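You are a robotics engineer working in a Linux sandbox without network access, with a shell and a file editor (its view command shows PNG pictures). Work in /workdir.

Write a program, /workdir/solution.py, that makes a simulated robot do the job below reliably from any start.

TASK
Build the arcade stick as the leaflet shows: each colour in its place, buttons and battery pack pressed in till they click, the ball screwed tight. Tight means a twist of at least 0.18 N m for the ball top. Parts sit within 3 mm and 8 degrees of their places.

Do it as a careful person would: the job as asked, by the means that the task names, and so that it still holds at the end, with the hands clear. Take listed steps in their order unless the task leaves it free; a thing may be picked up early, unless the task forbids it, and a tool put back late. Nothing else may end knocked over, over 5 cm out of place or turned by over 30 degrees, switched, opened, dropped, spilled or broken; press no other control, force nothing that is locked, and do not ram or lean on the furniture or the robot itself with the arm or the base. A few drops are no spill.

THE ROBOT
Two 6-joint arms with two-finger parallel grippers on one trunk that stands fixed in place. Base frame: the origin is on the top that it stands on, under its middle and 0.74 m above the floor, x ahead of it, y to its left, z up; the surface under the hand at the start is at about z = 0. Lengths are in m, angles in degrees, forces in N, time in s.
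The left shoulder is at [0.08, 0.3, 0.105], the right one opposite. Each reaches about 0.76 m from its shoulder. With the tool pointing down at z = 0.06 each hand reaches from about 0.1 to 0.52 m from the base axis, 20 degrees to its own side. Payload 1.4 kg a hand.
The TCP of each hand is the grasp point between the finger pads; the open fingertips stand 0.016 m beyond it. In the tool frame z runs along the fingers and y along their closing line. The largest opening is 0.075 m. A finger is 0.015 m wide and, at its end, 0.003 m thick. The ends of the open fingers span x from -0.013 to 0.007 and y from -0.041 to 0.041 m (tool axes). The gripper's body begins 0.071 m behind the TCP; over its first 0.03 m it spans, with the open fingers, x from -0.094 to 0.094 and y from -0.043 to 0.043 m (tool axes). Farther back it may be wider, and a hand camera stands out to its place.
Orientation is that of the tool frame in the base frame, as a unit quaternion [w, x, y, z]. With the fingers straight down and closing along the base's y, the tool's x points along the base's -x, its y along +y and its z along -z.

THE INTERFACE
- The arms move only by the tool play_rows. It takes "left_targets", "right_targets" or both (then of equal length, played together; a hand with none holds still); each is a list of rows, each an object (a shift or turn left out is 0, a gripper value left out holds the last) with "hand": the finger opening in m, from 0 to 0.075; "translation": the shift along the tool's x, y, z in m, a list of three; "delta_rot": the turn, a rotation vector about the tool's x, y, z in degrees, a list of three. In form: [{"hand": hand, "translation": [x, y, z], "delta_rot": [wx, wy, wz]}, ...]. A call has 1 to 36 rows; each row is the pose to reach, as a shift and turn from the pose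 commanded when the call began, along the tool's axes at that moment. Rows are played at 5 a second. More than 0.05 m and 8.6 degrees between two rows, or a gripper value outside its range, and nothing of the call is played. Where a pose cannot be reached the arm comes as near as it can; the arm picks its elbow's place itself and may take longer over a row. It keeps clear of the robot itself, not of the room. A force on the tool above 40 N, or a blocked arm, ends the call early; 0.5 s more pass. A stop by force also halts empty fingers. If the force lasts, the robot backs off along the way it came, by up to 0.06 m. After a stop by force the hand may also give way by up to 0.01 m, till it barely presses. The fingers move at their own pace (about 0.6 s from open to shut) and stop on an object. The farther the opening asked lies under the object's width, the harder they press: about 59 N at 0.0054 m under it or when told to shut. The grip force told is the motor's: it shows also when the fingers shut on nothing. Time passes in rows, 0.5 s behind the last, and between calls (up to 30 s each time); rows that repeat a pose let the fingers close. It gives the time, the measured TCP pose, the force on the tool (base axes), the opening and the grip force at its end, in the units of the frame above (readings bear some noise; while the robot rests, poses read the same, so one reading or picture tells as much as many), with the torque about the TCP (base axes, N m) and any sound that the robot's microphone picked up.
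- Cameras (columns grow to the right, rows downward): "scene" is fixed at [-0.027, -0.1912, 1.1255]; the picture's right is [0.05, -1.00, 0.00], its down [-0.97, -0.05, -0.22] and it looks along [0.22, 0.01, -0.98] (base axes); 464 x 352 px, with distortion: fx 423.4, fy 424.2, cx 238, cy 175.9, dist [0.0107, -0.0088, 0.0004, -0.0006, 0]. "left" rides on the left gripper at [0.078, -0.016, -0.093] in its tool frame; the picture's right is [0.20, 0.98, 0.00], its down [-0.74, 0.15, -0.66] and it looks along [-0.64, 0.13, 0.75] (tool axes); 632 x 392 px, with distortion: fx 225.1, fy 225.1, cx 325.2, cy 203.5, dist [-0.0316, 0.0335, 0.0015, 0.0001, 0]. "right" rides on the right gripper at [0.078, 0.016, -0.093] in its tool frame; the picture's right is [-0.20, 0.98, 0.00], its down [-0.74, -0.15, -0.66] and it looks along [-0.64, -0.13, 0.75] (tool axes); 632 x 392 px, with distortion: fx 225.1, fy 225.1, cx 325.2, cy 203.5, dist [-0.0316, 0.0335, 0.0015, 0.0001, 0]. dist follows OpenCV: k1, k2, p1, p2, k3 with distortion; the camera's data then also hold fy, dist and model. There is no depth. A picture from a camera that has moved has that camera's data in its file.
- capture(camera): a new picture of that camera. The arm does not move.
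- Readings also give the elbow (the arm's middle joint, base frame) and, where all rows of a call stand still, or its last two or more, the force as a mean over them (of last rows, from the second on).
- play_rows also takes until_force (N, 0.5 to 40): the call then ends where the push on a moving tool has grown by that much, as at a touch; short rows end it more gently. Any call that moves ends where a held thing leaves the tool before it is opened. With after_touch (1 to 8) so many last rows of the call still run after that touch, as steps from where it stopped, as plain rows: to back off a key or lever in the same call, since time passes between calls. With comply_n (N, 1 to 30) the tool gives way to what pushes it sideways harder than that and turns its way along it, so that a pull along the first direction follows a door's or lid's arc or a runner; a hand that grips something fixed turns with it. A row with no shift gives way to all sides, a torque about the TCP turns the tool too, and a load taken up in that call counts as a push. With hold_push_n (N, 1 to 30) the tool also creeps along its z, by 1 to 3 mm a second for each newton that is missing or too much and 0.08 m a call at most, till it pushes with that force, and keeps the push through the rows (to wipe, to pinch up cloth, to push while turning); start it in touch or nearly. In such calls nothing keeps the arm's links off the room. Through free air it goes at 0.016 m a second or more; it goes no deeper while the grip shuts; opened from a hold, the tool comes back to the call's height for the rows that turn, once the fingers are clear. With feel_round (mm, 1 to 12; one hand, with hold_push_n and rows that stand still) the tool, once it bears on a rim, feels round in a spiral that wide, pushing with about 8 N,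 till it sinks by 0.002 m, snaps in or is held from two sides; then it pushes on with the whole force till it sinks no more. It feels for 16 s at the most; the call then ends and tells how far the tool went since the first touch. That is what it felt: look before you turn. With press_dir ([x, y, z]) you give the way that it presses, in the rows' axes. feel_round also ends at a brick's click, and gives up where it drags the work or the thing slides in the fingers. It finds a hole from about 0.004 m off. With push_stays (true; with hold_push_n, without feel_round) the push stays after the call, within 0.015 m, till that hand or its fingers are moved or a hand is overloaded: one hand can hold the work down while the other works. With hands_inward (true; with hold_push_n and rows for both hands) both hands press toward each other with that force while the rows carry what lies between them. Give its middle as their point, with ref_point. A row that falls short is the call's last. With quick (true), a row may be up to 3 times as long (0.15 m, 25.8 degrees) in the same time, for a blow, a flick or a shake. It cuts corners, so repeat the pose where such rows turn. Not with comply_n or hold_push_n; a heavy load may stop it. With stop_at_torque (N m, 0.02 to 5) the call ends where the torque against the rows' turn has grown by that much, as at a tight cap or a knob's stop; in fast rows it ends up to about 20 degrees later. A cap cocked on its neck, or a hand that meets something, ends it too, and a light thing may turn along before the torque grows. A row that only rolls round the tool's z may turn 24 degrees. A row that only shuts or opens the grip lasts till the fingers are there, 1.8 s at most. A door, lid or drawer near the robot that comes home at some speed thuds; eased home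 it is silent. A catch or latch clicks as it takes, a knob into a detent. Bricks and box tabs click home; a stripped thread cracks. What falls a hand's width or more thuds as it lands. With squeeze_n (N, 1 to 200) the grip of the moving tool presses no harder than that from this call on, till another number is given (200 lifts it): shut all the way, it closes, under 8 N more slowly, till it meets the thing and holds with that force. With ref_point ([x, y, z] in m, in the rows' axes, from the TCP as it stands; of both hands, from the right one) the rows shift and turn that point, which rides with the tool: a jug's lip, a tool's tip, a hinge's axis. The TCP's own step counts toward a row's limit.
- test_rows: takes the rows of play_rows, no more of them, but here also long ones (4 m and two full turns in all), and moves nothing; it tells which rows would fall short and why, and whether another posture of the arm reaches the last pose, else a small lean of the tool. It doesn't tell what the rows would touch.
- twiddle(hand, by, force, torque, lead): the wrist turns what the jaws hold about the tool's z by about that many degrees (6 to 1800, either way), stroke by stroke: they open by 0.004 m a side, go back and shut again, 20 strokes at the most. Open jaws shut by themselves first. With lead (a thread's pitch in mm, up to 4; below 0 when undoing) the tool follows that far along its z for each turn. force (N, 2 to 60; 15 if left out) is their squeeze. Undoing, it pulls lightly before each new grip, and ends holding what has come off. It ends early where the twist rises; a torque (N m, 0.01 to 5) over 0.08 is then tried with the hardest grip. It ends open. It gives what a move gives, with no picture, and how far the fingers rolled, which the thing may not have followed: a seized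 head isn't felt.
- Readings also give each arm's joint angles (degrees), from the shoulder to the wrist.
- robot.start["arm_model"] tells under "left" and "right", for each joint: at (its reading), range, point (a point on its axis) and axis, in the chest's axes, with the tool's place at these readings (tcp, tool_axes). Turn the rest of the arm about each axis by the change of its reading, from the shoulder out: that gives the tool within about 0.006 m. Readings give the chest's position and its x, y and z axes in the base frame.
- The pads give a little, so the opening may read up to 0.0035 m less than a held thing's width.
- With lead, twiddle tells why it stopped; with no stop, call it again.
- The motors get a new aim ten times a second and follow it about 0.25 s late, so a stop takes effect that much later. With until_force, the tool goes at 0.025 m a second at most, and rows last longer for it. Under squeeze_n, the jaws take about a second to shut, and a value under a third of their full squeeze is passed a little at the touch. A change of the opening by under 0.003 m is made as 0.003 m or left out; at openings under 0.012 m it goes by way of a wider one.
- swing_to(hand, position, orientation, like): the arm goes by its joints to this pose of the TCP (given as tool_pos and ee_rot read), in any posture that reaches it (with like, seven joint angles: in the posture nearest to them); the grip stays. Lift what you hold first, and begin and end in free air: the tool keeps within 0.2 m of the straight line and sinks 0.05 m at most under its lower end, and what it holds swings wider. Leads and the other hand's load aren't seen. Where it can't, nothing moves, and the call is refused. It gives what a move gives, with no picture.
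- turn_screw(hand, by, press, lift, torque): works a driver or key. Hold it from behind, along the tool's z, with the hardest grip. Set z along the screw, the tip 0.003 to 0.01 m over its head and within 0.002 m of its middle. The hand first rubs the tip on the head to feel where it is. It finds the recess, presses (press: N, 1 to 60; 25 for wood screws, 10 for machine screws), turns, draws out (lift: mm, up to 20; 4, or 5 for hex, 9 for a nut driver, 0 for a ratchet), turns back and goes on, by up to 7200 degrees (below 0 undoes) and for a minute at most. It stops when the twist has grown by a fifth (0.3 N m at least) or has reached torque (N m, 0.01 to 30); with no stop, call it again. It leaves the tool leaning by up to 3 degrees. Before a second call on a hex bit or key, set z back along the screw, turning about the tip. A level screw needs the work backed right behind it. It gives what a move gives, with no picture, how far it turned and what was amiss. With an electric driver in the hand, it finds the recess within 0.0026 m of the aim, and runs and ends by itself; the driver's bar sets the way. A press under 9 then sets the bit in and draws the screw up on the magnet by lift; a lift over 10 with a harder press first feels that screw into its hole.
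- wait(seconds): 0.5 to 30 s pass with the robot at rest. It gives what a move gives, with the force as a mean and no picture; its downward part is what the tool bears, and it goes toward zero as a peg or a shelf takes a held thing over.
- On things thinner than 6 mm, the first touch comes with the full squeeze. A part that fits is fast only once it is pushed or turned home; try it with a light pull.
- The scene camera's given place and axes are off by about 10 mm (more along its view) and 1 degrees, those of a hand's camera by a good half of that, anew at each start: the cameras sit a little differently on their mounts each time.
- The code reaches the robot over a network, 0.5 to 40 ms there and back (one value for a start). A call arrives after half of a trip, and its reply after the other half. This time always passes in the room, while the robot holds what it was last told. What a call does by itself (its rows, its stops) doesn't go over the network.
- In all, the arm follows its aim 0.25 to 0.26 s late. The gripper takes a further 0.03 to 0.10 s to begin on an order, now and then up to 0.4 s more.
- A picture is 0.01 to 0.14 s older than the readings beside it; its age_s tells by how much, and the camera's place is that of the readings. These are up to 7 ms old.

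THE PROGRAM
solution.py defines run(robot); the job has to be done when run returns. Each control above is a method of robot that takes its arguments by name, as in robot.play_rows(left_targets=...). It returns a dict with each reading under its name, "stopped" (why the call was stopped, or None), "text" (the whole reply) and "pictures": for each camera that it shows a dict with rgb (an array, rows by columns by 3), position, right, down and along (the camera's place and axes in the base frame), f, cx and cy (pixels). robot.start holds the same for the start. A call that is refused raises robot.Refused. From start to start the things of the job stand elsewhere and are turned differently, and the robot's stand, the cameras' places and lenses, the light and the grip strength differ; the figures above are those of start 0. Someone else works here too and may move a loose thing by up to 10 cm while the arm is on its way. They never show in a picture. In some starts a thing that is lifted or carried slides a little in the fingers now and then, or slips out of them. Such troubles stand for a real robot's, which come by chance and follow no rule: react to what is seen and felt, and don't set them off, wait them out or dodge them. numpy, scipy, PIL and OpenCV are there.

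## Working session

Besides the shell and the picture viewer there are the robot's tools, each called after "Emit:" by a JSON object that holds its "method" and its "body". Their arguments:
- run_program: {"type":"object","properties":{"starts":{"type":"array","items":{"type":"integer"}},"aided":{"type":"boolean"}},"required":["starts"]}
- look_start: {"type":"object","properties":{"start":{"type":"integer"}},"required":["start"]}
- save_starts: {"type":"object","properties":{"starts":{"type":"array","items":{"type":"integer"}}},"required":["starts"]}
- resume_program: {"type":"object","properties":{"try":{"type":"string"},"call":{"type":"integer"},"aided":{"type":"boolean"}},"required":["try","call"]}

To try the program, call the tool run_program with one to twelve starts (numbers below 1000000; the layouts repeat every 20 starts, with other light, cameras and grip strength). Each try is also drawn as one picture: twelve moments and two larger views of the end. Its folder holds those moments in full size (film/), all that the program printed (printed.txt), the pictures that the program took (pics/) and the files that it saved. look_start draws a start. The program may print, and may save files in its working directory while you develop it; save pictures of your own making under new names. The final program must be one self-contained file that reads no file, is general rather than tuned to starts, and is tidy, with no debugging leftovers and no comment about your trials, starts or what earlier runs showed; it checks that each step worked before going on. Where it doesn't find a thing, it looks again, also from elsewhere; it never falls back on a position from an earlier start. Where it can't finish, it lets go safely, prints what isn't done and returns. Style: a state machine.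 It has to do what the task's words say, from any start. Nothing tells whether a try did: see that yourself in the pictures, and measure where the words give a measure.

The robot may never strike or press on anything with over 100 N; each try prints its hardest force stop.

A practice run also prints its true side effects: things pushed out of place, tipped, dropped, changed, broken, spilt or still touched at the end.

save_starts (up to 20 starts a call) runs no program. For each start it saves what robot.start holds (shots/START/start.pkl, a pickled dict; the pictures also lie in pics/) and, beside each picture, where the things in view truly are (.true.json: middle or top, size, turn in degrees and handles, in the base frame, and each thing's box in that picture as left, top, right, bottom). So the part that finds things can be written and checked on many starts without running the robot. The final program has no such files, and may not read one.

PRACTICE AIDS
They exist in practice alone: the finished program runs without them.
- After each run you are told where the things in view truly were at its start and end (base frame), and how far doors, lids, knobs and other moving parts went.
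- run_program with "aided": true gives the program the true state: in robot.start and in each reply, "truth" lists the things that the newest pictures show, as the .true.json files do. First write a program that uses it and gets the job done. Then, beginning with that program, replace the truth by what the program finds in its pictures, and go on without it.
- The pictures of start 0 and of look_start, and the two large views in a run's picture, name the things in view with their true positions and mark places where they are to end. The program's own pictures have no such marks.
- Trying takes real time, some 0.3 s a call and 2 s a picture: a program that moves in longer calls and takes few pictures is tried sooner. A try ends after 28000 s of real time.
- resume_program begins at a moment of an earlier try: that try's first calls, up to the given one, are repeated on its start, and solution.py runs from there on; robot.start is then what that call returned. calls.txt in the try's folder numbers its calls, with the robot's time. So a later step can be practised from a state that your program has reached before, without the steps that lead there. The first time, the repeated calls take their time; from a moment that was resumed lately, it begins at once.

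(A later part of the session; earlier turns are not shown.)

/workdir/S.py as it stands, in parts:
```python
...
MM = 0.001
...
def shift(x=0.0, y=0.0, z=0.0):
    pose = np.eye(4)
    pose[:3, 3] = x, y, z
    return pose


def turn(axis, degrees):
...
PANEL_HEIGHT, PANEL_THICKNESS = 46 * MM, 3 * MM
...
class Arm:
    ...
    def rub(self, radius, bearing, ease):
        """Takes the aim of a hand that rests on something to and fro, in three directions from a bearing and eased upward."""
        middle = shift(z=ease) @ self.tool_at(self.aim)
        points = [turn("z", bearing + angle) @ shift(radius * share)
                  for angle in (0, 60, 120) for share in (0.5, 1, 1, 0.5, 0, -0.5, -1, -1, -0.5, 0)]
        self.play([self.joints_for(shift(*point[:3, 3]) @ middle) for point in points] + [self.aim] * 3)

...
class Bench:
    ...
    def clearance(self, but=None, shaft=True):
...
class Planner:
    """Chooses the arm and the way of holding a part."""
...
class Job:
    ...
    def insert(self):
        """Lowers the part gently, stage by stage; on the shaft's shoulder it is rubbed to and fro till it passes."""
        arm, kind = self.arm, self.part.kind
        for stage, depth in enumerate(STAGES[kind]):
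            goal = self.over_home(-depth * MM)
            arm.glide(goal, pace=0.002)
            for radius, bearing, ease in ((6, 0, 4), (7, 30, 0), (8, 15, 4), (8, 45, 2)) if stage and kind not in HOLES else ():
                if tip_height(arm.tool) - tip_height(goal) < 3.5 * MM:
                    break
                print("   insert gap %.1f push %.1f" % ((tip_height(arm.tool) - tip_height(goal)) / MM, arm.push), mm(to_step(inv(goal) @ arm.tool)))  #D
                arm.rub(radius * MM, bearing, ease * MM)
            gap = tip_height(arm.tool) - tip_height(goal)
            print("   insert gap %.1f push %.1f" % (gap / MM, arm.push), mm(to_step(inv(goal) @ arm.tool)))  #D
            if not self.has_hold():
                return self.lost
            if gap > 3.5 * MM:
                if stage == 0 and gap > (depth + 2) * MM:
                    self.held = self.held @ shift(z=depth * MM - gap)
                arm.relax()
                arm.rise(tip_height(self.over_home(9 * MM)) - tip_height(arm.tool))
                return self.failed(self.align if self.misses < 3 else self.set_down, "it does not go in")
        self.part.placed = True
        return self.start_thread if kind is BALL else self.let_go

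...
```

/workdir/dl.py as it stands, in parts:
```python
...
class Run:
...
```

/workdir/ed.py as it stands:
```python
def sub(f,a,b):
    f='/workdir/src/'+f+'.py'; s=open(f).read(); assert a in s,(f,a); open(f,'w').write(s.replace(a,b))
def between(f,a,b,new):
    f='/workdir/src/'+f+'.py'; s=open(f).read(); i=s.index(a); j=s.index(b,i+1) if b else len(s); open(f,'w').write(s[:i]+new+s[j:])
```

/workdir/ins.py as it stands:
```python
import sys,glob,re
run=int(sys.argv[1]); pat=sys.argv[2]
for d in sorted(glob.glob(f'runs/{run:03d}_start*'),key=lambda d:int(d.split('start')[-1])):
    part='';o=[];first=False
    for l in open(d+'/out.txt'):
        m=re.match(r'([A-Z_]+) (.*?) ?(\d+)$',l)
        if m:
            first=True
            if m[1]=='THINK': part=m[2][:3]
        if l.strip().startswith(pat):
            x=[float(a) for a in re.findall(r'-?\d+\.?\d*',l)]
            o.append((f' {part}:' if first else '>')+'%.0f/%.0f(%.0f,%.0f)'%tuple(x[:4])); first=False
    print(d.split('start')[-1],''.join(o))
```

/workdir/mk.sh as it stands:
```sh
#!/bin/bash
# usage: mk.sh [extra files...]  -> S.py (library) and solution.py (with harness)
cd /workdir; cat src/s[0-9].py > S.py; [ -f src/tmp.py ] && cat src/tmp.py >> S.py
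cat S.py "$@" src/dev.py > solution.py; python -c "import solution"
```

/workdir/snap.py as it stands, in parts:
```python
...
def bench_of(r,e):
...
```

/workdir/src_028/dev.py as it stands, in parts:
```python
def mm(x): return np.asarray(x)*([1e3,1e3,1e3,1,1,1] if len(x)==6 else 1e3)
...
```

```bash
cd /workdir && for r in 28 32; do python ins.py $r insert | sed -E 's/^([0-9]+) .* dus:/\1 dus:/' | cut -c1-420; done; grep -n -A32 "^THINK sleeve" runs/032_start1096/out.txt | tail -24 | cut -c1-150
```

```text
300 dus:-1/1(0,0)>1/-0(0,-0)>-1/1(0,-0) sle:-0/1(0,-0)>0/1(0,0)>-1/1(0,-0) bal:1/6(0,0)
301 dus:0/1(1,0)>6/10(-0,0)>-1/-0(1,1)>1/1(1,0) sle:0/2(-1,-1)>7/9(0,0)>-0/1(2,1)>1/1(1,-0) bal:-1/2(0,-0)
302 dus:-2/1(-1,-1)>7/5(1,-1)>7/5(-0,0)>-0/1(1,-1)>-0/1(-0,-0) sle:0/1(-1,1)>6/5(-0,1)>6/4(2,1)>6/3(2,1)>6/4(2,2)>3/1(1,-0)>-0/0(-0,0) bal:4/0(-0,-0) bal:2/2(-0,0)
303 dus:-1/1(0,2)>7/8(1,1)>-6/0(1,0)>1/1(1,0) sle:-0/-0(1,-1)>6/7(-1,0)>-5/-0(-0,0)>-0/0(1,1) bal:-0/0(-0,-0)
304 dus:1/0(-1,1)>-1/2(2,-0)>0/1(-0,0) sle:-2/0(2,0)>7/11(2,-0)>7/12(1,-2)>7/12(1,-2)>-2/1(1,0)>0/-0(0,-0) bal:1/4(-0,0)
305 dus:-0/1(0,-1)>-1/0(1,-0)>1/1(0,0) sle:0/0(0,1)>-0/1(-0,0)>0/1(1,-0) bal:1/3(-0,-1)
306 dus:-0/2(1,-1)>6/6(-0,-1)>0/1(0,-0)>-1/2(1,-1) sle:-1/0(1,-1)>3/1(-0,-0)>-2/2(0,-1) bal:2/4(0,-1)
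307 dus:2/1(0,1)>6/10(-1,1)>6/11(-1,-1)>4/9(-1,-0)>4/8(-1,-0)>-6/-0(1,-0)>0/0(0,0) sle:-0/1(2,-1)>6/10(1,-1)>5/9(2,-1)>5/7(2,-1)>4/9(2,-1)>5/11(3,0) sle:-1/-0(0,-1)>-1/0(1,0)>-1/1(0,0) bal:-1/4(-1,0)
308 dus:0/1(-0,1)>7/9(-1,-0)>1/0(0,-0)>-0/1(-0,-1) sle:1/2(0,-1)>5/9(0,-0)>5/9(1,-0)>4/10(1,-0)>4/9(1,-0)>4/10(1,-0) sle:1/1(0,-1)>-1/1(-0,1)>-1/1(0,-1) bal:2/2(0,0)
309 dus:-1/0(-0,0)>-0/1(1,-0)>-2/1(0,0) sle:-0/1(-1,-0)>6/8(-1,1)>-0/1(1,0)>-1/2(0,0) bal:-0/3(-1,-0)
310 dus:1/1(-1,-1)>6/7(-0,-1)>6/9(-0,-1)>6/8(0,-1)>-8/0(0,0)>-1/0(1,0) sle:-1/2(2,1)>6/7(2,1)>6/8(1,0)>6/8(1,0)>-8/1(1,-0)>-1/1(1,0) bal:0/3(-0,1)
311 dus:0/0(-0,0)>7/7(-0,1)>7/9(0,1)>6/8(-1,2)>-5/0(1,1)>-0/0(1,0) sle:-1/1(2,0)>6/6(1,0)>-3/0(-1,-0)>-1/2(-0,1) bal:-0/4(0,-0)
1012 dus:-1/1(2,-0)>6/10(2,-1)>6/9(3,-1)>-3/0(1,-0)>3/2(1,-0) sle:-1/1(1,-0)>-0/0(-1,-0)>0/1(-1,0) bal:-0/2(-0,0)
1033 dus:-0/2(-1,1)>6/8(-0,0)>5/8(-0,-0)>-7/1(1,-0)>3/1(1,1) sle:-0/1(3,0)>6/8(2,1)>6/9(1,2)>6/8(0,2)>-9/0(0,1)>-1/0(0,1) bal:2/6(2,0)
1054 dus:1/1(1,-0)>7/11(0,-1)>-1/0(1,1)>1/1(1,1) sle:1/0(-0,-0)>7/10(0,-0)>-1/1(2,1)>0/0(1,1) bal:1/4(1,1)
1075 dus:-2/1(-1,-0)>7/8(-1,1)>-0/-0(1,1)>2/1(2,1) sle:-1/1(1,-2)>7/9(1,-1)>6/8(1,-2)>-4/-0(1,0)>0/0(1,0) bal:1/3(0,0)
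1096 dus:-1/1(2,-0)>6/8(1,0)>-2/0(0,1)>1/1(1,1) sle:0/1(2,1)>6/8(1,0)>6/7(1,0)>6/9(1,0)>6/8(2,-0)>6/9(2,-0) sle:-1/1(2,1)>6/10(3,-0)>6/7(3,-0)>6/8(3,-0)>6/9(2,1)>6/10(2,1) sle:0/2(1,-1)>6/11(1,-1)>6/8(1,-1)>6/10(1,-0)>6/8(1,-1)>6/10(1,-0) sle:-1/1(1,1)>6/9(0,-0)>0/0(1,-0)>-1/0(1,0) bal:1/0(-1,0)
1117 dus:-1/1(1,-0)>-0/1(-0,-0)>2/1(0,0) sle:2/0(1,-1)>5/8(0,0)>5/8(-0,-1)>4/7(1,1)>5/8(-0,-1)>-5/1(0,1)>-2/0(-0,1) bal:0/2(-0,0)
1138 dus:-1/2(-0,-1)>2/1(1,-0)>-1/1(0,0) sle:2/1(1,-1)>5/7(1,0)>5/6(1,-0)>4/5(2,0)>-1/1(1,2)>1/1(1,1) bal:1/2(-0,-0)
1159 dus:0/1(-1,-0)>6/10(-1,-1)>6/10(-0,-0)>5/9(-0,-0)>-4/1(1,1)>1/0(0,0) sle:-1/0(0,-1)>0/0(-1,-0)>-1/1(-0,0) bal:-0/3(-0,1)
1162 dus:1/0(0,-0)>6/6(-1,0)>6/5(-2,2)>-1/1(-2,-1)>2/1(-1,-0) sle:-0/2(1,-2)>7/4(-1,0)>7/5(-0,1)>7/3(1,2)>7/4(0,2)>7/3(2,1) sle:2/0(-0,-0)>7/5(-0,-1)>7/5(-1,1)>7/5(-1,2)>7/5(-1,2)>7/6(-0,2) sle:-0/0(-2,-0)>0/1(-0,-0)>-0/1(-0,-0) bal:2/1(-0,-1)
1183 dus:-1/0(2,0)>6/7(2,1)>6/7(2,1)>6/8(2,1)>-6/-0(1,1)>-0/2(1,1) sle:-1/0(1,-0)>0/1(-0,1)>-0/0(-0,-0) bal:2/5(2,-1)
1206 dus:-0/1(1,0)>-0/2(0,0)>1/1(0,-0) sle:0/0(0,0)>-2/-0(1,0)>0/0(-0,-1) bal:1/1(0,-0)
1229 dus:0/0(-0,-1)>-1/2(-0,0)>-1/1(1,0) sle:-2/1(1,-0)>6/10(1,-1)>6/9(1,-1)>-3/-0(1,0)>2/0(0,1) bal:2/4(1,0)
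344-   take [ 0.38  0.1   0.8   0.08 -0.01  0.04]
345-   opening 16.3
346-BRING  536
347-   held [-0.34  0.03 -0.14  0.01 -0.18  0.  ] 55 0.83
348-   case [ 0.11  0.11  0.24  0.01  0.08 -0.05] 265 0.85
349-ALIGN  541
350-   held [ 0.18  0.07 -0.17  0.02 -0.14  0.  ] 55 0.83
351-   case [-0.03  0.1  -0.15 -0.02  0.08  0.03] 258 0.83
352-   align [-0.38  0.62  0.08 -0.07  0.07 -0.13] 547
353-INSERT  547
354-   insert gap 0.2 push 0.8 [ 1.62  0.52 -0.21 -0.07  0.07 -0.27]
355-   insert gap 6.3 push 8.2 [ 0.72  0.09 -6.31 -0.15 -0.07 -0.01]
356-   insert gap 6.3 push 6.9 [ 1.33  0.06 -6.27 -0.49 -0.15  0.21]
357-   insert gap 6.2 push 8.8 [ 1.33  0.06 -6.16 -0.57  0.18  0.2 ]
358-   insert gap 6.3 push 8.0 [ 2.39 -0.4  -6.35 -0.6   0.29  0.31]
359-   insert gap 6.4 push 9.3 [ 2.14 -0.18 -6.47 -0.27  0.85  0.2 ]
360-sleeve: it does not go in
361-!! FAILED it does not go in
362-ALIGN  555
363-   held [ 0.49 -0.02 -0.19  0.01 -0.25 -0.  ] 55 0.85
364-   case [-0.69 -0.14  0.35  0.15 -0.18  0.21] 255 0.82
365-   align [-0.47 -0.58 -0.26 -0.02 -0.27 -0.05] 564
366-INSERT  564
367-   insert gap -0.6 push 0.8 [2.27 0.7  0.59 0.06 0.33 0.05]
```

```bash
cd /workdir && python - <<'EOF'
import sys; sys.path.insert(0,'/workdir')
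from ed import *
sub('s8','arm.rub(radius * MM, bearing, ease * MM)','arm.rub(radius * MM, bearing + 8 * self.part.failures, ease * MM)')
EOF
./mk.sh; cat > sweep.py <<'EOF'
from snap import *
r=Run(32,1138); e=[e for e in r.L if e['call']=='snap'][-1]
b,me,part=bench_of(r,e); b.things=[]
print([mm(a.base[:3,3]) for a in b.arms],[a.offsets for a in b.arms],b.clearance().walls)
c=b.room.cells; b.room.heights[(c[...,0]>0.02)&(c[...,0]<0.44)&(c[...,1]>-.66)&(c[...,1]<.3)]=0
yaw=float(sys.argv[1])
for x in (.16,.18,.2,.23,.27,.31,.34):
    row=[]
    for y in (-.42,-.34,-.26,-.18,-.1,-.02,.06):
        b.case=shift(x,y,PANEL_HEIGHT)@turn('z',yaw); res=[]
        for i,p in enumerate(b.parts):
            if i not in (3,4,5,6,7,8,10,12,13): continue
            for j,o in enumerate(b.parts): o.placed=j<i
            P=Planner(b,p,p.kind); res.append((P.least_cost if P.takers else 999,p.name[:3]))
        row.append('%4.0f %s'%max(res))
    print(x,' | '.join(row),flush=True)
EOF
(python sweep.py -98 > /tmp/s1.txt &  python sweep.py -80 > /tmp/s2.txt; wait); cat /tmp/s1.txt /tmp/s2.txt
```

```text
[array([-19.67,  -2.21,  -1.6 ]), array([-3.2 ,  0.35,  0.04])] [array([-1.36, -0.08, -0.06, -0.32,  0.29,  1.25]), array([ 0.84, -0.15, -0.  , -0.14, -0.56, -1.86])] [(-1, np.float64(0.5450000000000002)), (1, np.float64(0.645))]
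0.16   80 bal |  298 ora |  311 pur |  557 pin |  114 pin |   17 pur |   17 pur
0.18   18 pin |   63 ora |   74 pin |  266 pin |   30 pin |   17 pur |   17 pur
0.2   18 pin |   20 whi |   30 pin |   50 pin |   23 pin |   17 pur |   17 pur
0.23   18 pur |   18 pur |   23 pur |   24 pin |   20 pin |   17 pur |   17 pur
0.27   18 pur |   17 pur |   18 pur |   21 pin |   18 pin |   17 pur |   17 pur
0.31   17 pur |   17 pur |   17 pur |   18 pur |   19 pin |   17 pur |   17 pur
0.34   24 bat |   17 pur |   17 pur |   17 pur |   37 bal |   17 pur |   17 pur
[array([-19.67,  -2.21,  -1.6 ]), array([-3.2 ,  0.35,  0.04])] [array([-1.36, -0.08, -0.06, -0.32,  0.29,  1.25]), array([ 0.84, -0.15, -0.  , -0.14, -0.56, -1.86])] [(-1, np.float64(0.5450000000000002)), (1, np.float64(0.645))]
0.16  999 bal |  334 ora |  151 whi |   63 pin |   23 pin |   15 pin |   13 pin
0.18  113 bal |   73 bal |   35 ora |   31 pin |   21 pin |   15 pin |   13 pin
0.2   21 pin |   31 ora |   20 pur |   24 pin |   20 pin |   15 pin |   14 pin
0.23   20 pin |   14 pin |   14 pin |   19 pur |   19 pin |   15 pin |   14 pin
0.27   18 pin |   14 pin |   14 pin |   17 pur |   17 pur |   16 pin |   14 pin
0.31   17 pin |   14 pin |   14 pin |   17 pur |   17 pur |   16 pin |   15 pin
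0.34   16 pin |   14 pin |   17 sta |   17 pur |   17 pur |   16 pur |   16 pin
```

Emit:
{"method": "run_program", "body": {"starts": [2018,2038,2056,2062,2087,2108,2130,2151,2164,2185,2200,2221], "aided": true}}

```text
start 2018: the program ran to its end; ended at 1026 s after 645 calls; force stops 0; side effects: none; picture: runs/033_start2018/film.png
truly, at the start (base frame, m): arcade stick case middle [0.252, -0.212, 0.044], turned -89.0 degrees; dust cover middle [0.329, -0.025, 0.004], turned -98.0 degrees; lever sleeve middle [0.391, -0.064, 0.011], turned -79.0 degrees; red arcade button middle [0.256, -0.406, 0.014], turned -84.0 degrees; yellow arcade button middle [0.09, 0.034, 0.014], turned -113.0 degrees; green arcade button middle [0.26, -0.473, 0.014], turned -99.0 degrees; blue arcade button middle [0.07, -0.075, 0.014], turned -58.0 degrees; orange arcade button middle [0.08, -0.451, 0.014], turned -59.0 degrees; white arcade button middle [0.22, 0.036, 0.014], turned -76.0 degrees; purple arcade button middle [0.193, -0.021, 0.014], turned -97.0 degrees; pink arcade button middle [0.169, -0.421, 0.014], turned -82.0 degrees; small black button middle [0.324, -0.445, 0.014], turned -84.0 degrees; small black button middle [0.269, -0.555, 0.014], turned -122.0 degrees; battery pack middle [0.431, -0.494, 0.016], turned -79.0 degrees; ball top middle [0.367, 0.035, 0.016], turned -88.0 degrees; folded white t-shirt middle [0.294, 0.22, 0.031], turned -89.0 degrees
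truly, at the end (base frame, m): arcade stick case middle [0.252, -0.212, 0.044], turned -89.0 degrees; dust cover middle [0.229, -0.118, 0.05], turned -147.0 degrees; lever sleeve middle [0.228, -0.117, 0.065], turned -168.0 degrees; red arcade button middle [0.256, -0.2, 0.046], turned 27.0 degrees; yellow arcade button middle [0.267, -0.244, 0.046], turned -112.0 degrees; green arcade button middle [0.267, -0.288, 0.046], turned 12.0 degrees; blue arcade button middle [0.262, -0.332, 0.046], turned 3.0 degrees; orange arcade button middle [0.21, -0.201, 0.046], turned 72.0 degrees; white arcade button middle [0.221, -0.245, 0.046], turned -136.0 degrees; purple arcade button middle [0.221, -0.289, 0.046], turned -76.0 degrees; pink arcade button middle [0.216, -0.333, 0.046], turned -91.0 degrees; small black button middle [0.316, -0.273, 0.046], turned -4.0 degrees; small black button middle [0.317, -0.319, 0.046], turned 127.0 degrees; battery pack middle [0.307, -0.136, 0.042], turned 91.0 degrees; ball top middle [0.228, -0.117, 0.091], turned 97.0 degrees; leaflet middle [0.525, -0.194, 0.133], turned -93.0 degrees
The arcade stick is built.
END calls 645 pics 107 real 901 sim 1025.9

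start 2038: the program ran to its end; ended at 991 s after 629 calls; force stops 0; side effects: none; picture: runs/033_start2038/film.png
truly, at the start (base frame, m): arcade stick case middle [0.252, -0.212, 0.044], turned -89.0 degrees; dust cover middle [0.329, -0.025, 0.004], turned -98.0 degrees; lever sleeve middle [0.391, -0.064, 0.011], turned -79.0 degrees; red arcade button middle [0.256, -0.406, 0.014], turned -84.0 degrees; yellow arcade button middle [0.09, 0.034, 0.014], turned -113.0 degrees; green arcade button middle [0.26, -0.473, 0.014], turned -99.0 degrees; blue arcade button middle [0.07, -0.075, 0.014], turned -58.0 degrees; orange arcade button middle [0.08, -0.451, 0.014], turned -59.0 degrees; white arcade button middle [0.22, 0.036, 0.014], turned -76.0 degrees; purple arcade button middle [0.193, -0.021, 0.014], turned -97.0 degrees; pink arcade button middle [0.169, -0.421, 0.014], turned -82.0 degrees; small black button middle [0.324, -0.445, 0.014], turned -84.0 degrees; small black button middle [0.269, -0.555, 0.014], turned -122.0 degrees; battery pack middle [0.431, -0.494, 0.016], turned -79.0 degrees; ball top middle [0.367, 0.035, 0.016], turned -88.0 degrees; folded white t-shirt middle [0.294, 0.22, 0.031], turned -89.0 degrees
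truly, at the end (base frame, m): arcade stick case middle [0.252, -0.212, 0.044], turned -89.0 degrees; dust cover middle [0.228, -0.118, 0.05], turned -146.0 degrees; lever sleeve middle [0.228, -0.118, 0.065], turned -168.0 degrees; red arcade button middle [0.255, -0.2, 0.046], turned 19.0 degrees; yellow arcade button middle [0.266, -0.244, 0.046], turned -92.0 degrees; green arcade button middle [0.267, -0.288, 0.046], turned 23.0 degrees; blue arcade button middle [0.262, -0.332, 0.046], turned 2.0 degrees; orange arcade button middle [0.209, -0.201, 0.046], turned 54.0 degrees; white arcade button middle [0.22, -0.245, 0.046], turned 175.0 degrees; purple arcade button middle [0.221, -0.289, 0.046], turned 134.0 degrees; pink arcade button middle [0.216, -0.333, 0.046], turned -50.0 degrees; small black button middle [0.316, -0.273, 0.046], turned -3.0 degrees; small black button middle [0.317, -0.319, 0.046], turned 103.0 degrees; battery pack middle [0.306, -0.136, 0.042], turned 92.0 degrees; ball top middle [0.228, -0.118, 0.091], turned 132.0 degrees; leaflet middle [0.525, -0.194, 0.133], turned -93.0 degrees
The arcade stick is built.
END calls 629 pics 107 real 916 sim 990.9

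start 2056: the program ran to its end; ended at 1020 s after 649 calls; force stops 0; side effects: none; picture: runs/033_start2056/film.png
truly, at the start (base frame, m): arcade stick case middle [0.289, -0.236, 0.044], turned -81.0 degrees; dust cover middle [0.315, -0.006, 0.004], turned -91.0 degrees; lever sleeve middle [0.329, 0.064, 0.011], turned -104.0 degrees; red arcade button middle [0.265, -0.446, 0.014], turned -107.0 degrees; yellow arcade button middle [0.188, 0.053, 0.014], turned -104.0 degrees; green arcade button middle [0.244, -0.511, 0.014], turned -108.0 degrees; blue arcade button middle [0.118, -0.129, 0.014], turned -111.0 degrees; white arcade button middle [0.274, 0.046, 0.014], turned -91.0 degrees; purple arcade button middle [0.378, -0.016, 0.014], turned -68.0 degrees; pink arcade button middle [0.14, -0.419, 0.014], turned -91.0 degrees; small black button middle [0.324, -0.451, 0.014], turned -97.0 degrees; small black button middle [0.302, -0.538, 0.014], turned -81.0 degrees; battery pack middle [0.403, -0.465, 0.016], turned -83.0 degrees; ball top middle [0.382, 0.054, 0.016], turned -115.0 degrees; folded white t-shirt middle [0.294, 0.22, 0.031], turned -89.0 degrees; folded yellow t-shirt middle [0.286, 0.212, 0.01], turned -91.0 degrees
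truly, at the end (base frame, m): arcade stick case middle [0.289, -0.236, 0.044], turned -81.0 degrees; dust cover middle [0.253, -0.146, 0.05], turned -133.0 degrees; lever sleeve middle [0.253, -0.146, 0.065], turned 83.0 degrees; red arcade button middle [0.291, -0.224, 0.046], turned -87.0 degrees; yellow arcade button middle [0.307, -0.266, 0.046], turned -67.0 degrees; green arcade button middle [0.314, -0.309, 0.046], turned -48.0 degrees; blue arcade button middle [0.315, -0.354, 0.046], turned -52.0 degrees; orange arcade button middle [0.245, -0.231, 0.046], turned 31.0 degrees; white arcade button middle [0.262, -0.273, 0.046], turned -132.0 degrees; purple arcade button middle [0.269, -0.316, 0.046], turned 63.0 degrees; pink arcade button middle [0.269, -0.361, 0.046], turned 148.0 degrees; small black button middle [0.36, -0.288, 0.046], turned -18.0 degrees; small black button middle [0.367, -0.334, 0.046], turned -26.0 degrees; battery pack middle [0.333, -0.154, 0.042], turned -81.0 degrees; ball top middle [0.253, -0.146, 0.091], turned -38.0 degrees; leaflet middle [0.571, -0.171, 0.133], turned -86.0 degrees
The arcade stick is built.
END calls 649 pics 109 real 953 sim 1020.2

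start 2062: the program ran to its end; ended at 1299 s after 765 calls; force stops 0; side effects: none; picture: runs/033_start2062/film.png
truly, at the start (base frame, m): arcade stick case middle [0.282, -0.144, 0.044], turned -94.0 degrees; dust cover middle [0.34, 0.085, 0.004], turned -63.0 degrees; lever sleeve middle [0.31, 0.139, 0.011], turned -61.0 degrees; red arcade button middle [0.249, -0.337, 0.014], turned -99.0 degrees; yellow arcade button middle [0.153, 0.148, 0.014], turned -60.0 degrees; green arcade button middle [0.256, -0.414, 0.014], turned -107.0 degrees; blue arcade button middle [0.099, 0.008, 0.014], turned -97.0 degrees; orange arcade button middle [0.111, -0.417, 0.014], turned -110.0 degrees; white arcade button middle [0.238, 0.136, 0.014], turned -126.0 degrees; purple arcade button middle [0.254, 0.059, 0.014], turned -92.0 degrees; small black button middle [0.393, -0.345, 0.014], turned -69.0 degrees; small black button middle [0.313, -0.451, 0.014], turned -83.0 degrees; battery pack middle [0.384, -0.421, 0.016], turned -83.0 degrees; ball top middle [0.425, 0.126, 0.016], turned -100.0 degrees; folded white t-shirt middle [0.294, 0.32, 0.031], turned -89.0 degrees; folded yellow t-shirt middle [0.286, 0.312, 0.01], turned -91.0 degrees
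truly, at the end (base frame, m): arcade stick case middle [0.282, -0.144, 0.044], turned -94.0 degrees; dust cover middle [0.267, -0.047, 0.05], turned -177.0 degrees; lever sleeve middle [0.267, -0.047, 0.065], turned 176.0 degrees; red arcade button middle [0.287, -0.132, 0.046], turned 18.0 degrees; yellow arcade button middle [0.294, -0.176, 0.046], turned 30.0 degrees; green arcade button middle [0.291, -0.22, 0.046], turned -42.0 degrees; blue arcade button middle [0.283, -0.264, 0.046], turned -91.0 degrees; orange arcade button middle [0.241, -0.129, 0.046], turned 75.0 degrees; white arcade button middle [0.248, -0.173, 0.046], turned -178.0 degrees; purple arcade button middle [0.246, -0.217, 0.046], turned -86.0 degrees; pink arcade button middle [0.237, -0.261, 0.046], turned 130.0 degrees; small black button middle [0.338, -0.255, 0.046], turned 128.0 degrees; small black button middle [0.341, -0.21, 0.046], turned -57.0 degrees; battery pack middle [0.343, -0.072, 0.042], turned 87.0 degrees; ball top middle [0.267, -0.047, 0.091], turned 67.0 degrees; folded white t-shirt middle [0.294, 0.32, 0.031], turned -89.0 degrees
The arcade stick is built.
END calls 765 pics 116 real 1128 sim 1299.2

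start 2087: the program ran to its end; ended at 997 s after 650 calls; force stops 0; side effects: none; picture: runs/033_start2087/film.png
truly, at the start (base frame, m): arcade stick case middle [0.263, -0.231, 0.044], turned -79.0 degrees; dust cover middle [0.29, -0.013, 0.004], turned -100.0 degrees; lever sleeve middle [0.353, -0.037, 0.011], turned -84.0 degrees; red arcade button middle [0.269, -0.443, 0.014], turned -81.0 degrees; yellow arcade button middle [0.072, -0.078, 0.014], turned -71.0 degrees; green arcade button middle [0.247, -0.542, 0.014], turned -99.0 degrees; blue arcade button middle [0.112, -0.014, 0.014], turned -93.0 degrees; orange arcade button middle [0.129, -0.482, 0.014], turned -80.0 degrees; white arcade button middle [0.237, 0.056, 0.014], turned -115.0 degrees; purple arcade button middle [0.227, -0.019, 0.014], turned -111.0 degrees; pink arcade button middle [0.212, -0.472, 0.014], turned -78.0 degrees; small black button middle [0.347, -0.449, 0.014], turned -101.0 degrees; small black button middle [0.305, -0.518, 0.014], turned -83.0 degrees; battery pack middle [0.409, -0.454, 0.016], turned -85.0 degrees; ball top middle [0.403, 0.003, 0.016], turned -76.0 degrees; folded white t-shirt middle [0.294, 0.22, 0.031], turned -89.0 degrees
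truly, at the end (base frame, m): arcade stick case middle [0.263, -0.232, 0.044], turned -79.0 degrees; dust cover middle [0.224, -0.143, 0.05], turned -129.0 degrees; lever sleeve middle [0.223, -0.143, 0.065], turned -82.0 degrees; red arcade button middle [0.264, -0.219, 0.046], turned -59.0 degrees; yellow arcade button middle [0.283, -0.26, 0.046], turned 30.0 degrees; green arcade button middle [0.291, -0.303, 0.046], turned -37.0 degrees; blue arcade button middle [0.294, -0.348, 0.046], turned 139.0 degrees; orange arcade button middle [0.219, -0.228, 0.046], turned -68.0 degrees; white arcade button middle [0.238, -0.269, 0.046], turned -123.0 degrees; purple arcade button middle [0.246, -0.312, 0.046], turned 100.0 degrees; pink arcade button middle [0.249, -0.357, 0.046], turned -156.0 degrees; small black button middle [0.337, -0.28, 0.046], turned 0.0 degrees; small black button middle [0.346, -0.325, 0.046], turned -12.0 degrees; battery pack middle [0.303, -0.147, 0.042], turned -79.0 degrees; ball top middle [0.223, -0.143, 0.091], turned 173.0 degrees; leaflet middle [0.568, -0.164, 0.133], turned -93.0 degrees
The arcade stick is built.
END calls 650 pics 110 real 938 sim 996.6

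start 2108: the program ran to its end; ended at 1032 s after 635 calls; force stops 0; side effects: none; picture: runs/033_start2108/film.png
truly, at the start (base frame, m): arcade stick case middle [0.226, -0.337, 0.044], turned -93.0 degrees; dust cover middle [0.358, -0.202, 0.004], turned -97.0 degrees; lever sleeve middle [0.306, -0.112, 0.011], turned -92.0 degrees; red arcade button middle [0.251, -0.546, 0.014], turned -89.0 degrees; yellow arcade button middle [0.105, -0.098, 0.014], turned -54.0 degrees; green arcade button middle [0.252, -0.637, 0.014], turned -83.0 degrees; blue arcade button middle [0.079, -0.163, 0.014], turned -105.0 degrees; orange arcade button middle [0.068, -0.515, 0.014], turned -116.0 degrees; white arcade button middle [0.179, -0.081, 0.014], turned -100.0 degrees; purple arcade button middle [0.241, -0.08, 0.014], turned -77.0 degrees; pink arcade button middle [0.132, -0.555, 0.014], turned -84.0 degrees; small black button middle [0.373, -0.522, 0.014], turned -80.0 degrees; small black button middle [0.425, -0.509, 0.014], turned -82.0 degrees; battery pack middle [0.442, -0.579, 0.016], turned -85.0 degrees; ball top middle [0.382, -0.074, 0.016], turned -78.0 degrees; leaflet middle [0.537, -0.262, 0.133], turned -87.0 degrees
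truly, at the end (base frame, m): arcade stick case middle [0.225, -0.338, 0.044], turned -92.0 degrees; dust cover middle [0.208, -0.242, 0.05], turned -99.0 degrees; lever sleeve middle [0.207, -0.242, 0.065], turned -147.0 degrees; red arcade button middle [0.23, -0.326, 0.046], turned -70.0 degrees; yellow arcade button middle [0.238, -0.37, 0.046], turned -26.0 degrees; green arcade button middle [0.236, -0.414, 0.046], turned 156.0 degrees; blue arcade button middle [0.228, -0.458, 0.046], turned 94.0 degrees; orange arcade button middle [0.184, -0.324, 0.046], turned -56.0 degrees; white arcade button middle [0.192, -0.368, 0.046], turned -141.0 degrees; purple arcade button middle [0.19, -0.412, 0.046], turned 130.0 degrees; small black button middle [0.284, -0.448, 0.046], turned 29.0 degrees; small black button middle [0.286, -0.402, 0.046], turned 27.0 degrees; battery pack middle [0.285, -0.265, 0.042], turned -92.0 degrees; ball top middle [0.207, -0.242, 0.091], turned -173.0 degrees; leaflet middle [0.537, -0.262, 0.133], turned -87.0 degrees
The arcade stick is built.
END calls 635 pics 107 real 888 sim 1032.5

start 2130: the program ran to its end; ended at 1102 s after 667 calls; force stops 0; side effects: none; picture: runs/033_start2130/film.png
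truly, at the start (base frame, m): arcade stick case middle [0.263, -0.042, 0.044], turned -87.0 degrees; dust cover middle [0.315, 0.162, 0.004], turned -71.0 degrees; lever sleeve middle [0.321, 0.269, 0.011], turned -81.0 degrees; red arcade button middle [0.245, -0.243, 0.014], turned -92.0 degrees; yellow arcade button middle [0.099, 0.126, 0.014], turned -113.0 degrees; green arcade button middle [0.241, -0.299, 0.014], turned -98.0 degrees; blue arcade button middle [0.182, 0.209, 0.014], turned -117.0 degrees; orange arcade button middle [0.118, -0.171, 0.014], turned -61.0 degrees; white arcade button middle [0.372, 0.247, 0.014], turned -76.0 degrees; purple arcade button middle [0.256, 0.216, 0.014], turned -84.0 degrees; pink arcade button middle [0.177, -0.242, 0.014], turned -95.0 degrees; small black button middle [0.353, -0.241, 0.014], turned -106.0 degrees; small black button middle [0.315, -0.34, 0.014], turned -70.0 degrees; battery pack middle [0.386, -0.316, 0.016], turned -105.0 degrees; ball top middle [0.393, 0.186, 0.016], turned -113.0 degrees; folded white t-shirt middle [0.294, 0.42, 0.031], turned -89.0 degrees
truly, at the end (base frame, m): arcade stick case middle [0.263, -0.042, 0.044], turned -87.0 degrees; dust cover middle [0.236, 0.051, 0.05], turned -159.0 degrees; lever sleeve middle [0.235, 0.051, 0.065], turned -99.0 degrees; red arcade button middle [0.266, -0.03, 0.046], turned 51.0 degrees; yellow arcade button middle [0.279, -0.073, 0.046], turned 0.0 degrees; green arcade button middle [0.282, -0.117, 0.046], turned 26.0 degrees; blue arcade button middle [0.278, -0.161, 0.046], turned -114.0 degrees; orange arcade button middle [0.221, -0.033, 0.046], turned 92.0 degrees; white arcade button middle [0.233, -0.076, 0.047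], turned -113.0 degrees; purple arcade button middle [0.236, -0.12, 0.046], turned 149.0 degrees; pink arcade button middle [0.233, -0.164, 0.046], turned -11.0 degrees; small black button middle [0.333, -0.146, 0.046], turned 8.0 degrees; small black button middle [0.33, -0.1, 0.046], turned -17.0 degrees; battery pack middle [0.315, 0.036, 0.042], turned 93.0 degrees; ball top middle [0.235, 0.051, 0.091], turned -64.0 degrees; folded white t-shirt middle [0.294, 0.42, 0.031], turned -89.0 degrees
The arcade stick is built.
END calls 667 pics 108 real 949 sim 1102.4

start 2151: the program ran to its end; ended at 1428 s after 856 calls; force stops 0; side effects: none; picture: runs/033_start2151/film.png
truly, at the start (base frame, m): arcade stick case middle [0.256, -0.024, 0.044], turned -79.0 degrees; dust cover middle [0.336, 0.194, 0.004], turned -85.0 degrees; lever sleeve middle [0.368, 0.258, 0.011], turned -101.0 degrees; red arcade button middle [0.243, -0.233, 0.014], turned -101.0 degrees; yellow arcade button middle [0.182, 0.238, 0.014], turned -111.0 degrees; green arcade button middle [0.265, -0.302, 0.014], turned -68.0 degrees; blue arcade button middle [0.204, 0.182, 0.014], turned -86.0 degrees; orange arcade button middle [0.156, -0.331, 0.014], turned -72.0 degrees; white arcade button middle [0.262, 0.263, 0.014], turned -79.0 degrees; purple arcade button middle [0.263, 0.189, 0.014], turned -85.0 degrees; pink arcade button middle [0.101, -0.126, 0.014], turned -113.0 degrees; small black button middle [0.301, -0.227, 0.014], turned -58.0 degrees; small black button middle [0.32, -0.314, 0.014], turned -92.0 degrees; battery pack middle [0.385, -0.285, 0.016], turned -73.0 degrees; ball top middle [0.417, 0.198, 0.016], turned -115.0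 degrees; folded white t-shirt middle [0.294, 0.42, 0.031], turned -89.0 degrees
truly, at the end (base frame, m): arcade stick case middle [0.256, -0.024, 0.044], turned -79.0 degrees; dust cover middle [0.216, 0.065, 0.05], turned -85.0 degrees; lever sleeve middle [0.216, 0.065, 0.065], turned -67.0 degrees; red arcade button middle [0.258, -0.011, 0.046], turned -30.0 degrees; yellow arcade button middle [0.276, -0.052, 0.046], turned 131.0 degrees; green arcade button middle [0.284, -0.096, 0.046], turned 52.0 degrees; blue arcade button middle [0.287, -0.14, 0.046], turned -45.0 degrees; orange arcade button middle [0.213, -0.02, 0.046], turned 10.0 degrees; white arcade button middle [0.231, -0.061, 0.046], turned -98.0 degrees; purple arcade button middle [0.239, -0.104, 0.046], turned 145.0 degrees; pink arcade button middle [0.242, -0.149, 0.046], turned -22.0 degrees; small black button middle [0.33, -0.072, 0.046], turned -7.0 degrees; small black button middle [0.339, -0.118, 0.046], turned 12.0 degrees; battery pack middle [0.297, 0.061, 0.042], turned -79.0 degrees; ball top middle [0.216, 0.065, 0.091], turned 136.0 degrees; folded white t-shirt middle [0.294, 0.42, 0.031], turned -89.0 degrees
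The arcade stick is built.
END calls 856 pics 134 real 1175 sim 1428.4

start 2164: the program ran to its end; ended at 1057 s after 625 calls; force stops 0; side effects: none; picture: runs/033_start2164/film.png
truly, at the start (base frame, m): arcade stick case middle [0.228, -0.334, 0.044], turned -91.0 degrees; dust cover middle [0.361, -0.23, 0.004], turned -88.0 degrees; lever sleeve middle [0.219, -0.066, 0.011], turned -106.0 degrees; red arcade button middle [0.266, -0.53, 0.014], turned -72.0 degrees; yellow arcade button middle [0.067, -0.091, 0.014], turned -58.0 degrees; green arcade button middle [0.249, -0.602, 0.014], turned -89.0 degrees; blue arcade button middle [0.138, -0.109, 0.014], turned -105.0 degrees; orange arcade button middle [0.111, -0.586, 0.014], turned -97.0 degrees; white arcade button middle [0.203, -0.111, 0.014], turned -80.0 degrees; purple arcade button middle [0.266, -0.118, 0.014], turned -103.0 degrees; pink arcade button middle [0.185, -0.559, 0.014], turned -105.0 degrees; small black button middle [0.387, -0.547, 0.014], turned -84.0 degrees; small black button middle [0.365, -0.629, 0.014], turned -61.0 degrees; battery pack middle [0.372, -0.458, 0.016], turned -84.0 degrees; ball top middle [0.398, -0.071, 0.016], turned -96.0 degrees; folded white t-shirt middle [0.294, 0.12, 0.031], turned -89.0 degrees
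truly, at the end (base frame, m): arcade stick case middle [0.228, -0.334, 0.044], turned -91.0 degrees; dust cover middle [0.209, -0.239, 0.05], turned -68.0 degrees; lever sleeve middle [0.208, -0.239, 0.065], turned -140.0 degrees; red arcade button middle [0.232, -0.322, 0.046], turned -15.0 degrees; yellow arcade button middle [0.242, -0.367, 0.046], turned -160.0 degrees; green arcade button middle [0.241, -0.411, 0.046], turned 167.0 degrees; blue arcade button middle [0.234, -0.454, 0.046], turned 143.0 degrees; orange arcade button middle [0.186, -0.322, 0.046], turned -140.0 degrees; white arcade button middle [0.196, -0.366, 0.046], turned 177.0 degrees; purple arcade button middle [0.195, -0.41, 0.046], turned 84.0 degrees; pink arcade button middle [0.188, -0.454, 0.046], turned 153.0 degrees; small black button middle [0.29, -0.398, 0.046], turned 64.0 degrees; small black button middle [0.289, -0.444, 0.046], turned 91.0 degrees; battery pack middle [0.286, -0.26, 0.042], turned -91.0 degrees; ball top middle [0.208, -0.239, 0.091], turned 139.0 degrees; leaflet middle [0.523, -0.392, 0.133], turned -88.0 degrees
The arcade stick is built.
END calls 625 pics 107 real 990 sim 1056.5

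start 2185: the program ran to its end; ended at 1118 s after 701 calls; force stops 0; side effects: none; picture: runs/033_start2185/film.png
truly, at the start (base frame, m): arcade stick case middle [0.232, -0.313, 0.044], turned -87.0 degrees; dust cover middle [0.378, -0.207, 0.004], turned -115.0 degrees; lever sleeve middle [0.393, -0.093, 0.011], turned -87.0 degrees; red arcade button middle [0.265, -0.51, 0.014], turned -96.0 degrees; yellow arcade button middle [0.104, -0.039, 0.014], turned -86.0 degrees; green arcade button middle [0.268, -0.625, 0.014], turned -93.0 degrees; blue arcade button middle [0.167, -0.113, 0.014], turned -98.0 degrees; orange arcade button middle [0.183, -0.635, 0.014], turned -58.0 degrees; white arcade button middle [0.373, -0.039, 0.014], turned -106.0 degrees; purple arcade button middle [0.262, -0.113, 0.014], turned -76.0 degrees; pink arcade button middle [0.079, -0.473, 0.014], turned -55.0 degrees; small black button middle [0.397, -0.464, 0.014], turned -94.0 degrees; small black button middle [0.381, -0.627, 0.014], turned -62.0 degrees; battery pack middle [0.377, -0.538, 0.016], turned -73.0 degrees; ball top middle [0.396, -0.141, 0.016], turned -56.0 degrees; leaflet middle [0.573, -0.278, 0.133], turned -96.0 degrees
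truly, at the end (base frame, m): arcade stick case middle [0.232, -0.313, 0.044], turned -87.0 degrees; dust cover middle [0.205, -0.219, 0.05], turned 169.0 degrees; lever sleeve middle [0.204, -0.22, 0.065], turned -163.0 degrees; red arcade button middle [0.235, -0.301, 0.046], turned -62.0 degrees; yellow arcade button middle [0.248, -0.344, 0.046], turned -101.0 degrees; green arcade button middle [0.251, -0.388, 0.046], turned -38.0 degrees; blue arcade button middle [0.247, -0.433, 0.046], turned 174.0 degrees; orange arcade button middle [0.189, -0.304, 0.046], turned -124.0 degrees; white arcade button middle [0.202, -0.347, 0.046], turned 106.0 degrees; purple arcade button middle [0.205, -0.391, 0.046], turned 139.0 degrees; pink arcade button middle [0.201, -0.435, 0.046], turned -51.0 degrees; small black button middle [0.301, -0.417, 0.046], turned 70.0 degrees; small black button middle [0.299, -0.371, 0.046], turned -38.0 degrees; battery pack middle [0.283, -0.235, 0.042], turned -86.0 degrees; ball top middle [0.204, -0.22, 0.091], turned -132.0 degrees; leaflet middle [0.573, -0.278, 0.133], turned -96.0 degrees
The arcade stick is built.
END calls 701 pics 114 real 945 sim 1117.6

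start 2200: the program ran to its end; ended at 1055 s after 635 calls; force stops 0; side effects: none; picture: runs/033_start2200/film.png
truly, at the start (base frame, m): arcade stick case middle [0.211, -0.311, 0.044], turned -89.0 degrees; dust cover middle [0.346, -0.24, 0.004], turned -60.0 degrees; lever sleeve middle [0.386, -0.121, 0.011], turned -85.0 degrees; red arcade button middle [0.266, -0.523, 0.014], turned -98.0 degrees; yellow arcade button middle [0.173, -0.068, 0.014], turned -67.0 degrees; green arcade button middle [0.268, -0.648, 0.014], turned -116.0 degrees; blue arcade button middle [0.171, -0.125, 0.014], turned -88.0 degrees; orange arcade button middle [0.135, -0.615, 0.014], turned -91.0 degrees; white arcade button middle [0.245, -0.069, 0.014], turned -91.0 degrees; purple arcade button middle [0.257, -0.121, 0.014], turned -98.0 degrees; pink arcade button middle [0.074, -0.482, 0.014], turned -112.0 degrees; small black button middle [0.269, -0.589, 0.014], turned -85.0 degrees; small black button middle [0.319, -0.572, 0.014], turned -72.0 degrees; battery pack middle [0.373, -0.557, 0.016], turned -94.0 degrees; ball top middle [0.385, -0.044, 0.016], turned -97.0 degrees; leaflet middle [0.541, -0.339, 0.133], turned -95.0 degrees
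truly, at the end (base frame, m): arcade stick case middle [0.211, -0.311, 0.044], turned -89.0 degrees; dust cover middle [0.189, -0.217, 0.05], turned -101.0 degrees; red arcade button middle [0.215, -0.299, 0.046], turned -76.0 degrees; yellow arcade button middle [0.226, -0.343, 0.046], turned 155.0 degrees; green arcade button middle [0.227, -0.387, 0.046], turned -114.0 degrees; blue arcade button middle [0.221, -0.431, 0.046], turned 74.0 degrees; orange arcade button middle [0.169, -0.3, 0.046], turned -148.0 degrees; white arcade button middle [0.18, -0.344, 0.046], turned 178.0 degrees; purple arcade button middle [0.181, -0.388, 0.046], turned 35.0 degrees; pink arcade button middle [0.175, -0.432, 0.046], turned -128.0 degrees; small black button middle [0.275, -0.372, 0.046], turned -44.0 degrees; small black button middle [0.276, -0.418, 0.046], turned 36.0 degrees; battery pack middle [0.266, -0.236, 0.042], turned -89.0 degrees; ball top middle [0.188, -0.217, 0.091], turned -150.0 degrees; leaflet middle [0.541, -0.339, 0.133], turned -95.0 degrees
The arcade stick is built.
END calls 635 pics 109 real 924 sim 1054.6

start 2221: the program ran to its end; ended at 2226 s after 1427 calls; force stops 0; side effects: none; picture: runs/033_start2221/film.png
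truly, at the start (base frame, m): arcade stick case middle [0.255, -0.221, 0.044], turned -89.0 degrees; dust cover middle [0.26, 0.029, 0.004], turned -91.0 degrees; lever sleeve middle [0.368, 0.018, 0.011], turned -115.0 degrees; red arcade button middle [0.261, -0.442, 0.014], turned -93.0 degrees; yellow arcade button middle [0.143, 0.051, 0.014], turned -89.0 degrees; green arcade button middle [0.261, -0.524, 0.014], turned -93.0 degrees; blue arcade button middle [0.094, -0.144, 0.014], turned -104.0 degrees; orange arcade button middle [0.069, -0.456, 0.014], turned -69.0 degrees; white arcade button middle [0.202, 0.057, 0.014], turned -69.0 degrees; purple arcade button middle [0.381, -0.128, 0.014], turned -89.0 degrees; small black button middle [0.379, -0.418, 0.014], turned -95.0 degrees; small black button middle [0.381, -0.495, 0.014], turned -55.0 degrees; battery pack middle [0.473, -0.441, 0.016], turned -59.0 degrees; ball top middle [0.395, -0.063, 0.016], turned -73.0 degrees; folded white t-shirt middle [0.294, 0.22, 0.031], turned -89.0 degrees; folded yellow t-shirt middle [0.286, 0.212, 0.01], turned -91.0 degrees
truly, at the end (base frame, m): arcade stick case middle [0.255, -0.221, 0.044], turned -89.0 degrees; dust cover middle [0.232, -0.126, 0.05], turned -77.0 degrees; lever sleeve middle [0.232, -0.126, 0.065], turned 134.0 degrees; red arcade button middle [0.259, -0.209, 0.046], turned -23.0 degrees; yellow arcade button middle [0.27, -0.253, 0.046], turned -159.0 degrees; green arcade button middle [0.27, -0.297, 0.046], turned -33.0 degrees; blue arcade button middle [0.265, -0.341, 0.046], turned -149.0 degrees; orange arcade button middle [0.213, -0.21, 0.046], turned 61.0 degrees; white arcade button middle [0.224, -0.253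, 0.046], turned 89.0 degrees; purple arcade button middle [0.224, -0.297, 0.046], turned -109.0 degrees; pink arcade button middle [0.219, -0.342, 0.046], turned 82.0 degrees; small black button middle [0.32, -0.328, 0.046], turned -31.0 degrees; small black button middle [0.319, -0.282, 0.046], turned -26.0 degrees; battery pack middle [0.123, -0.007, 0.016], turned -79.0 degrees; ball top middle [0.232, -0.126, 0.091], turned -132.0 degrees; leaflet middle [0.563, -0.133, 0.133], turned -91.0 degrees
Not done: battery pack
END calls 1427 pics 203 real 1676 sim 2225.8
```

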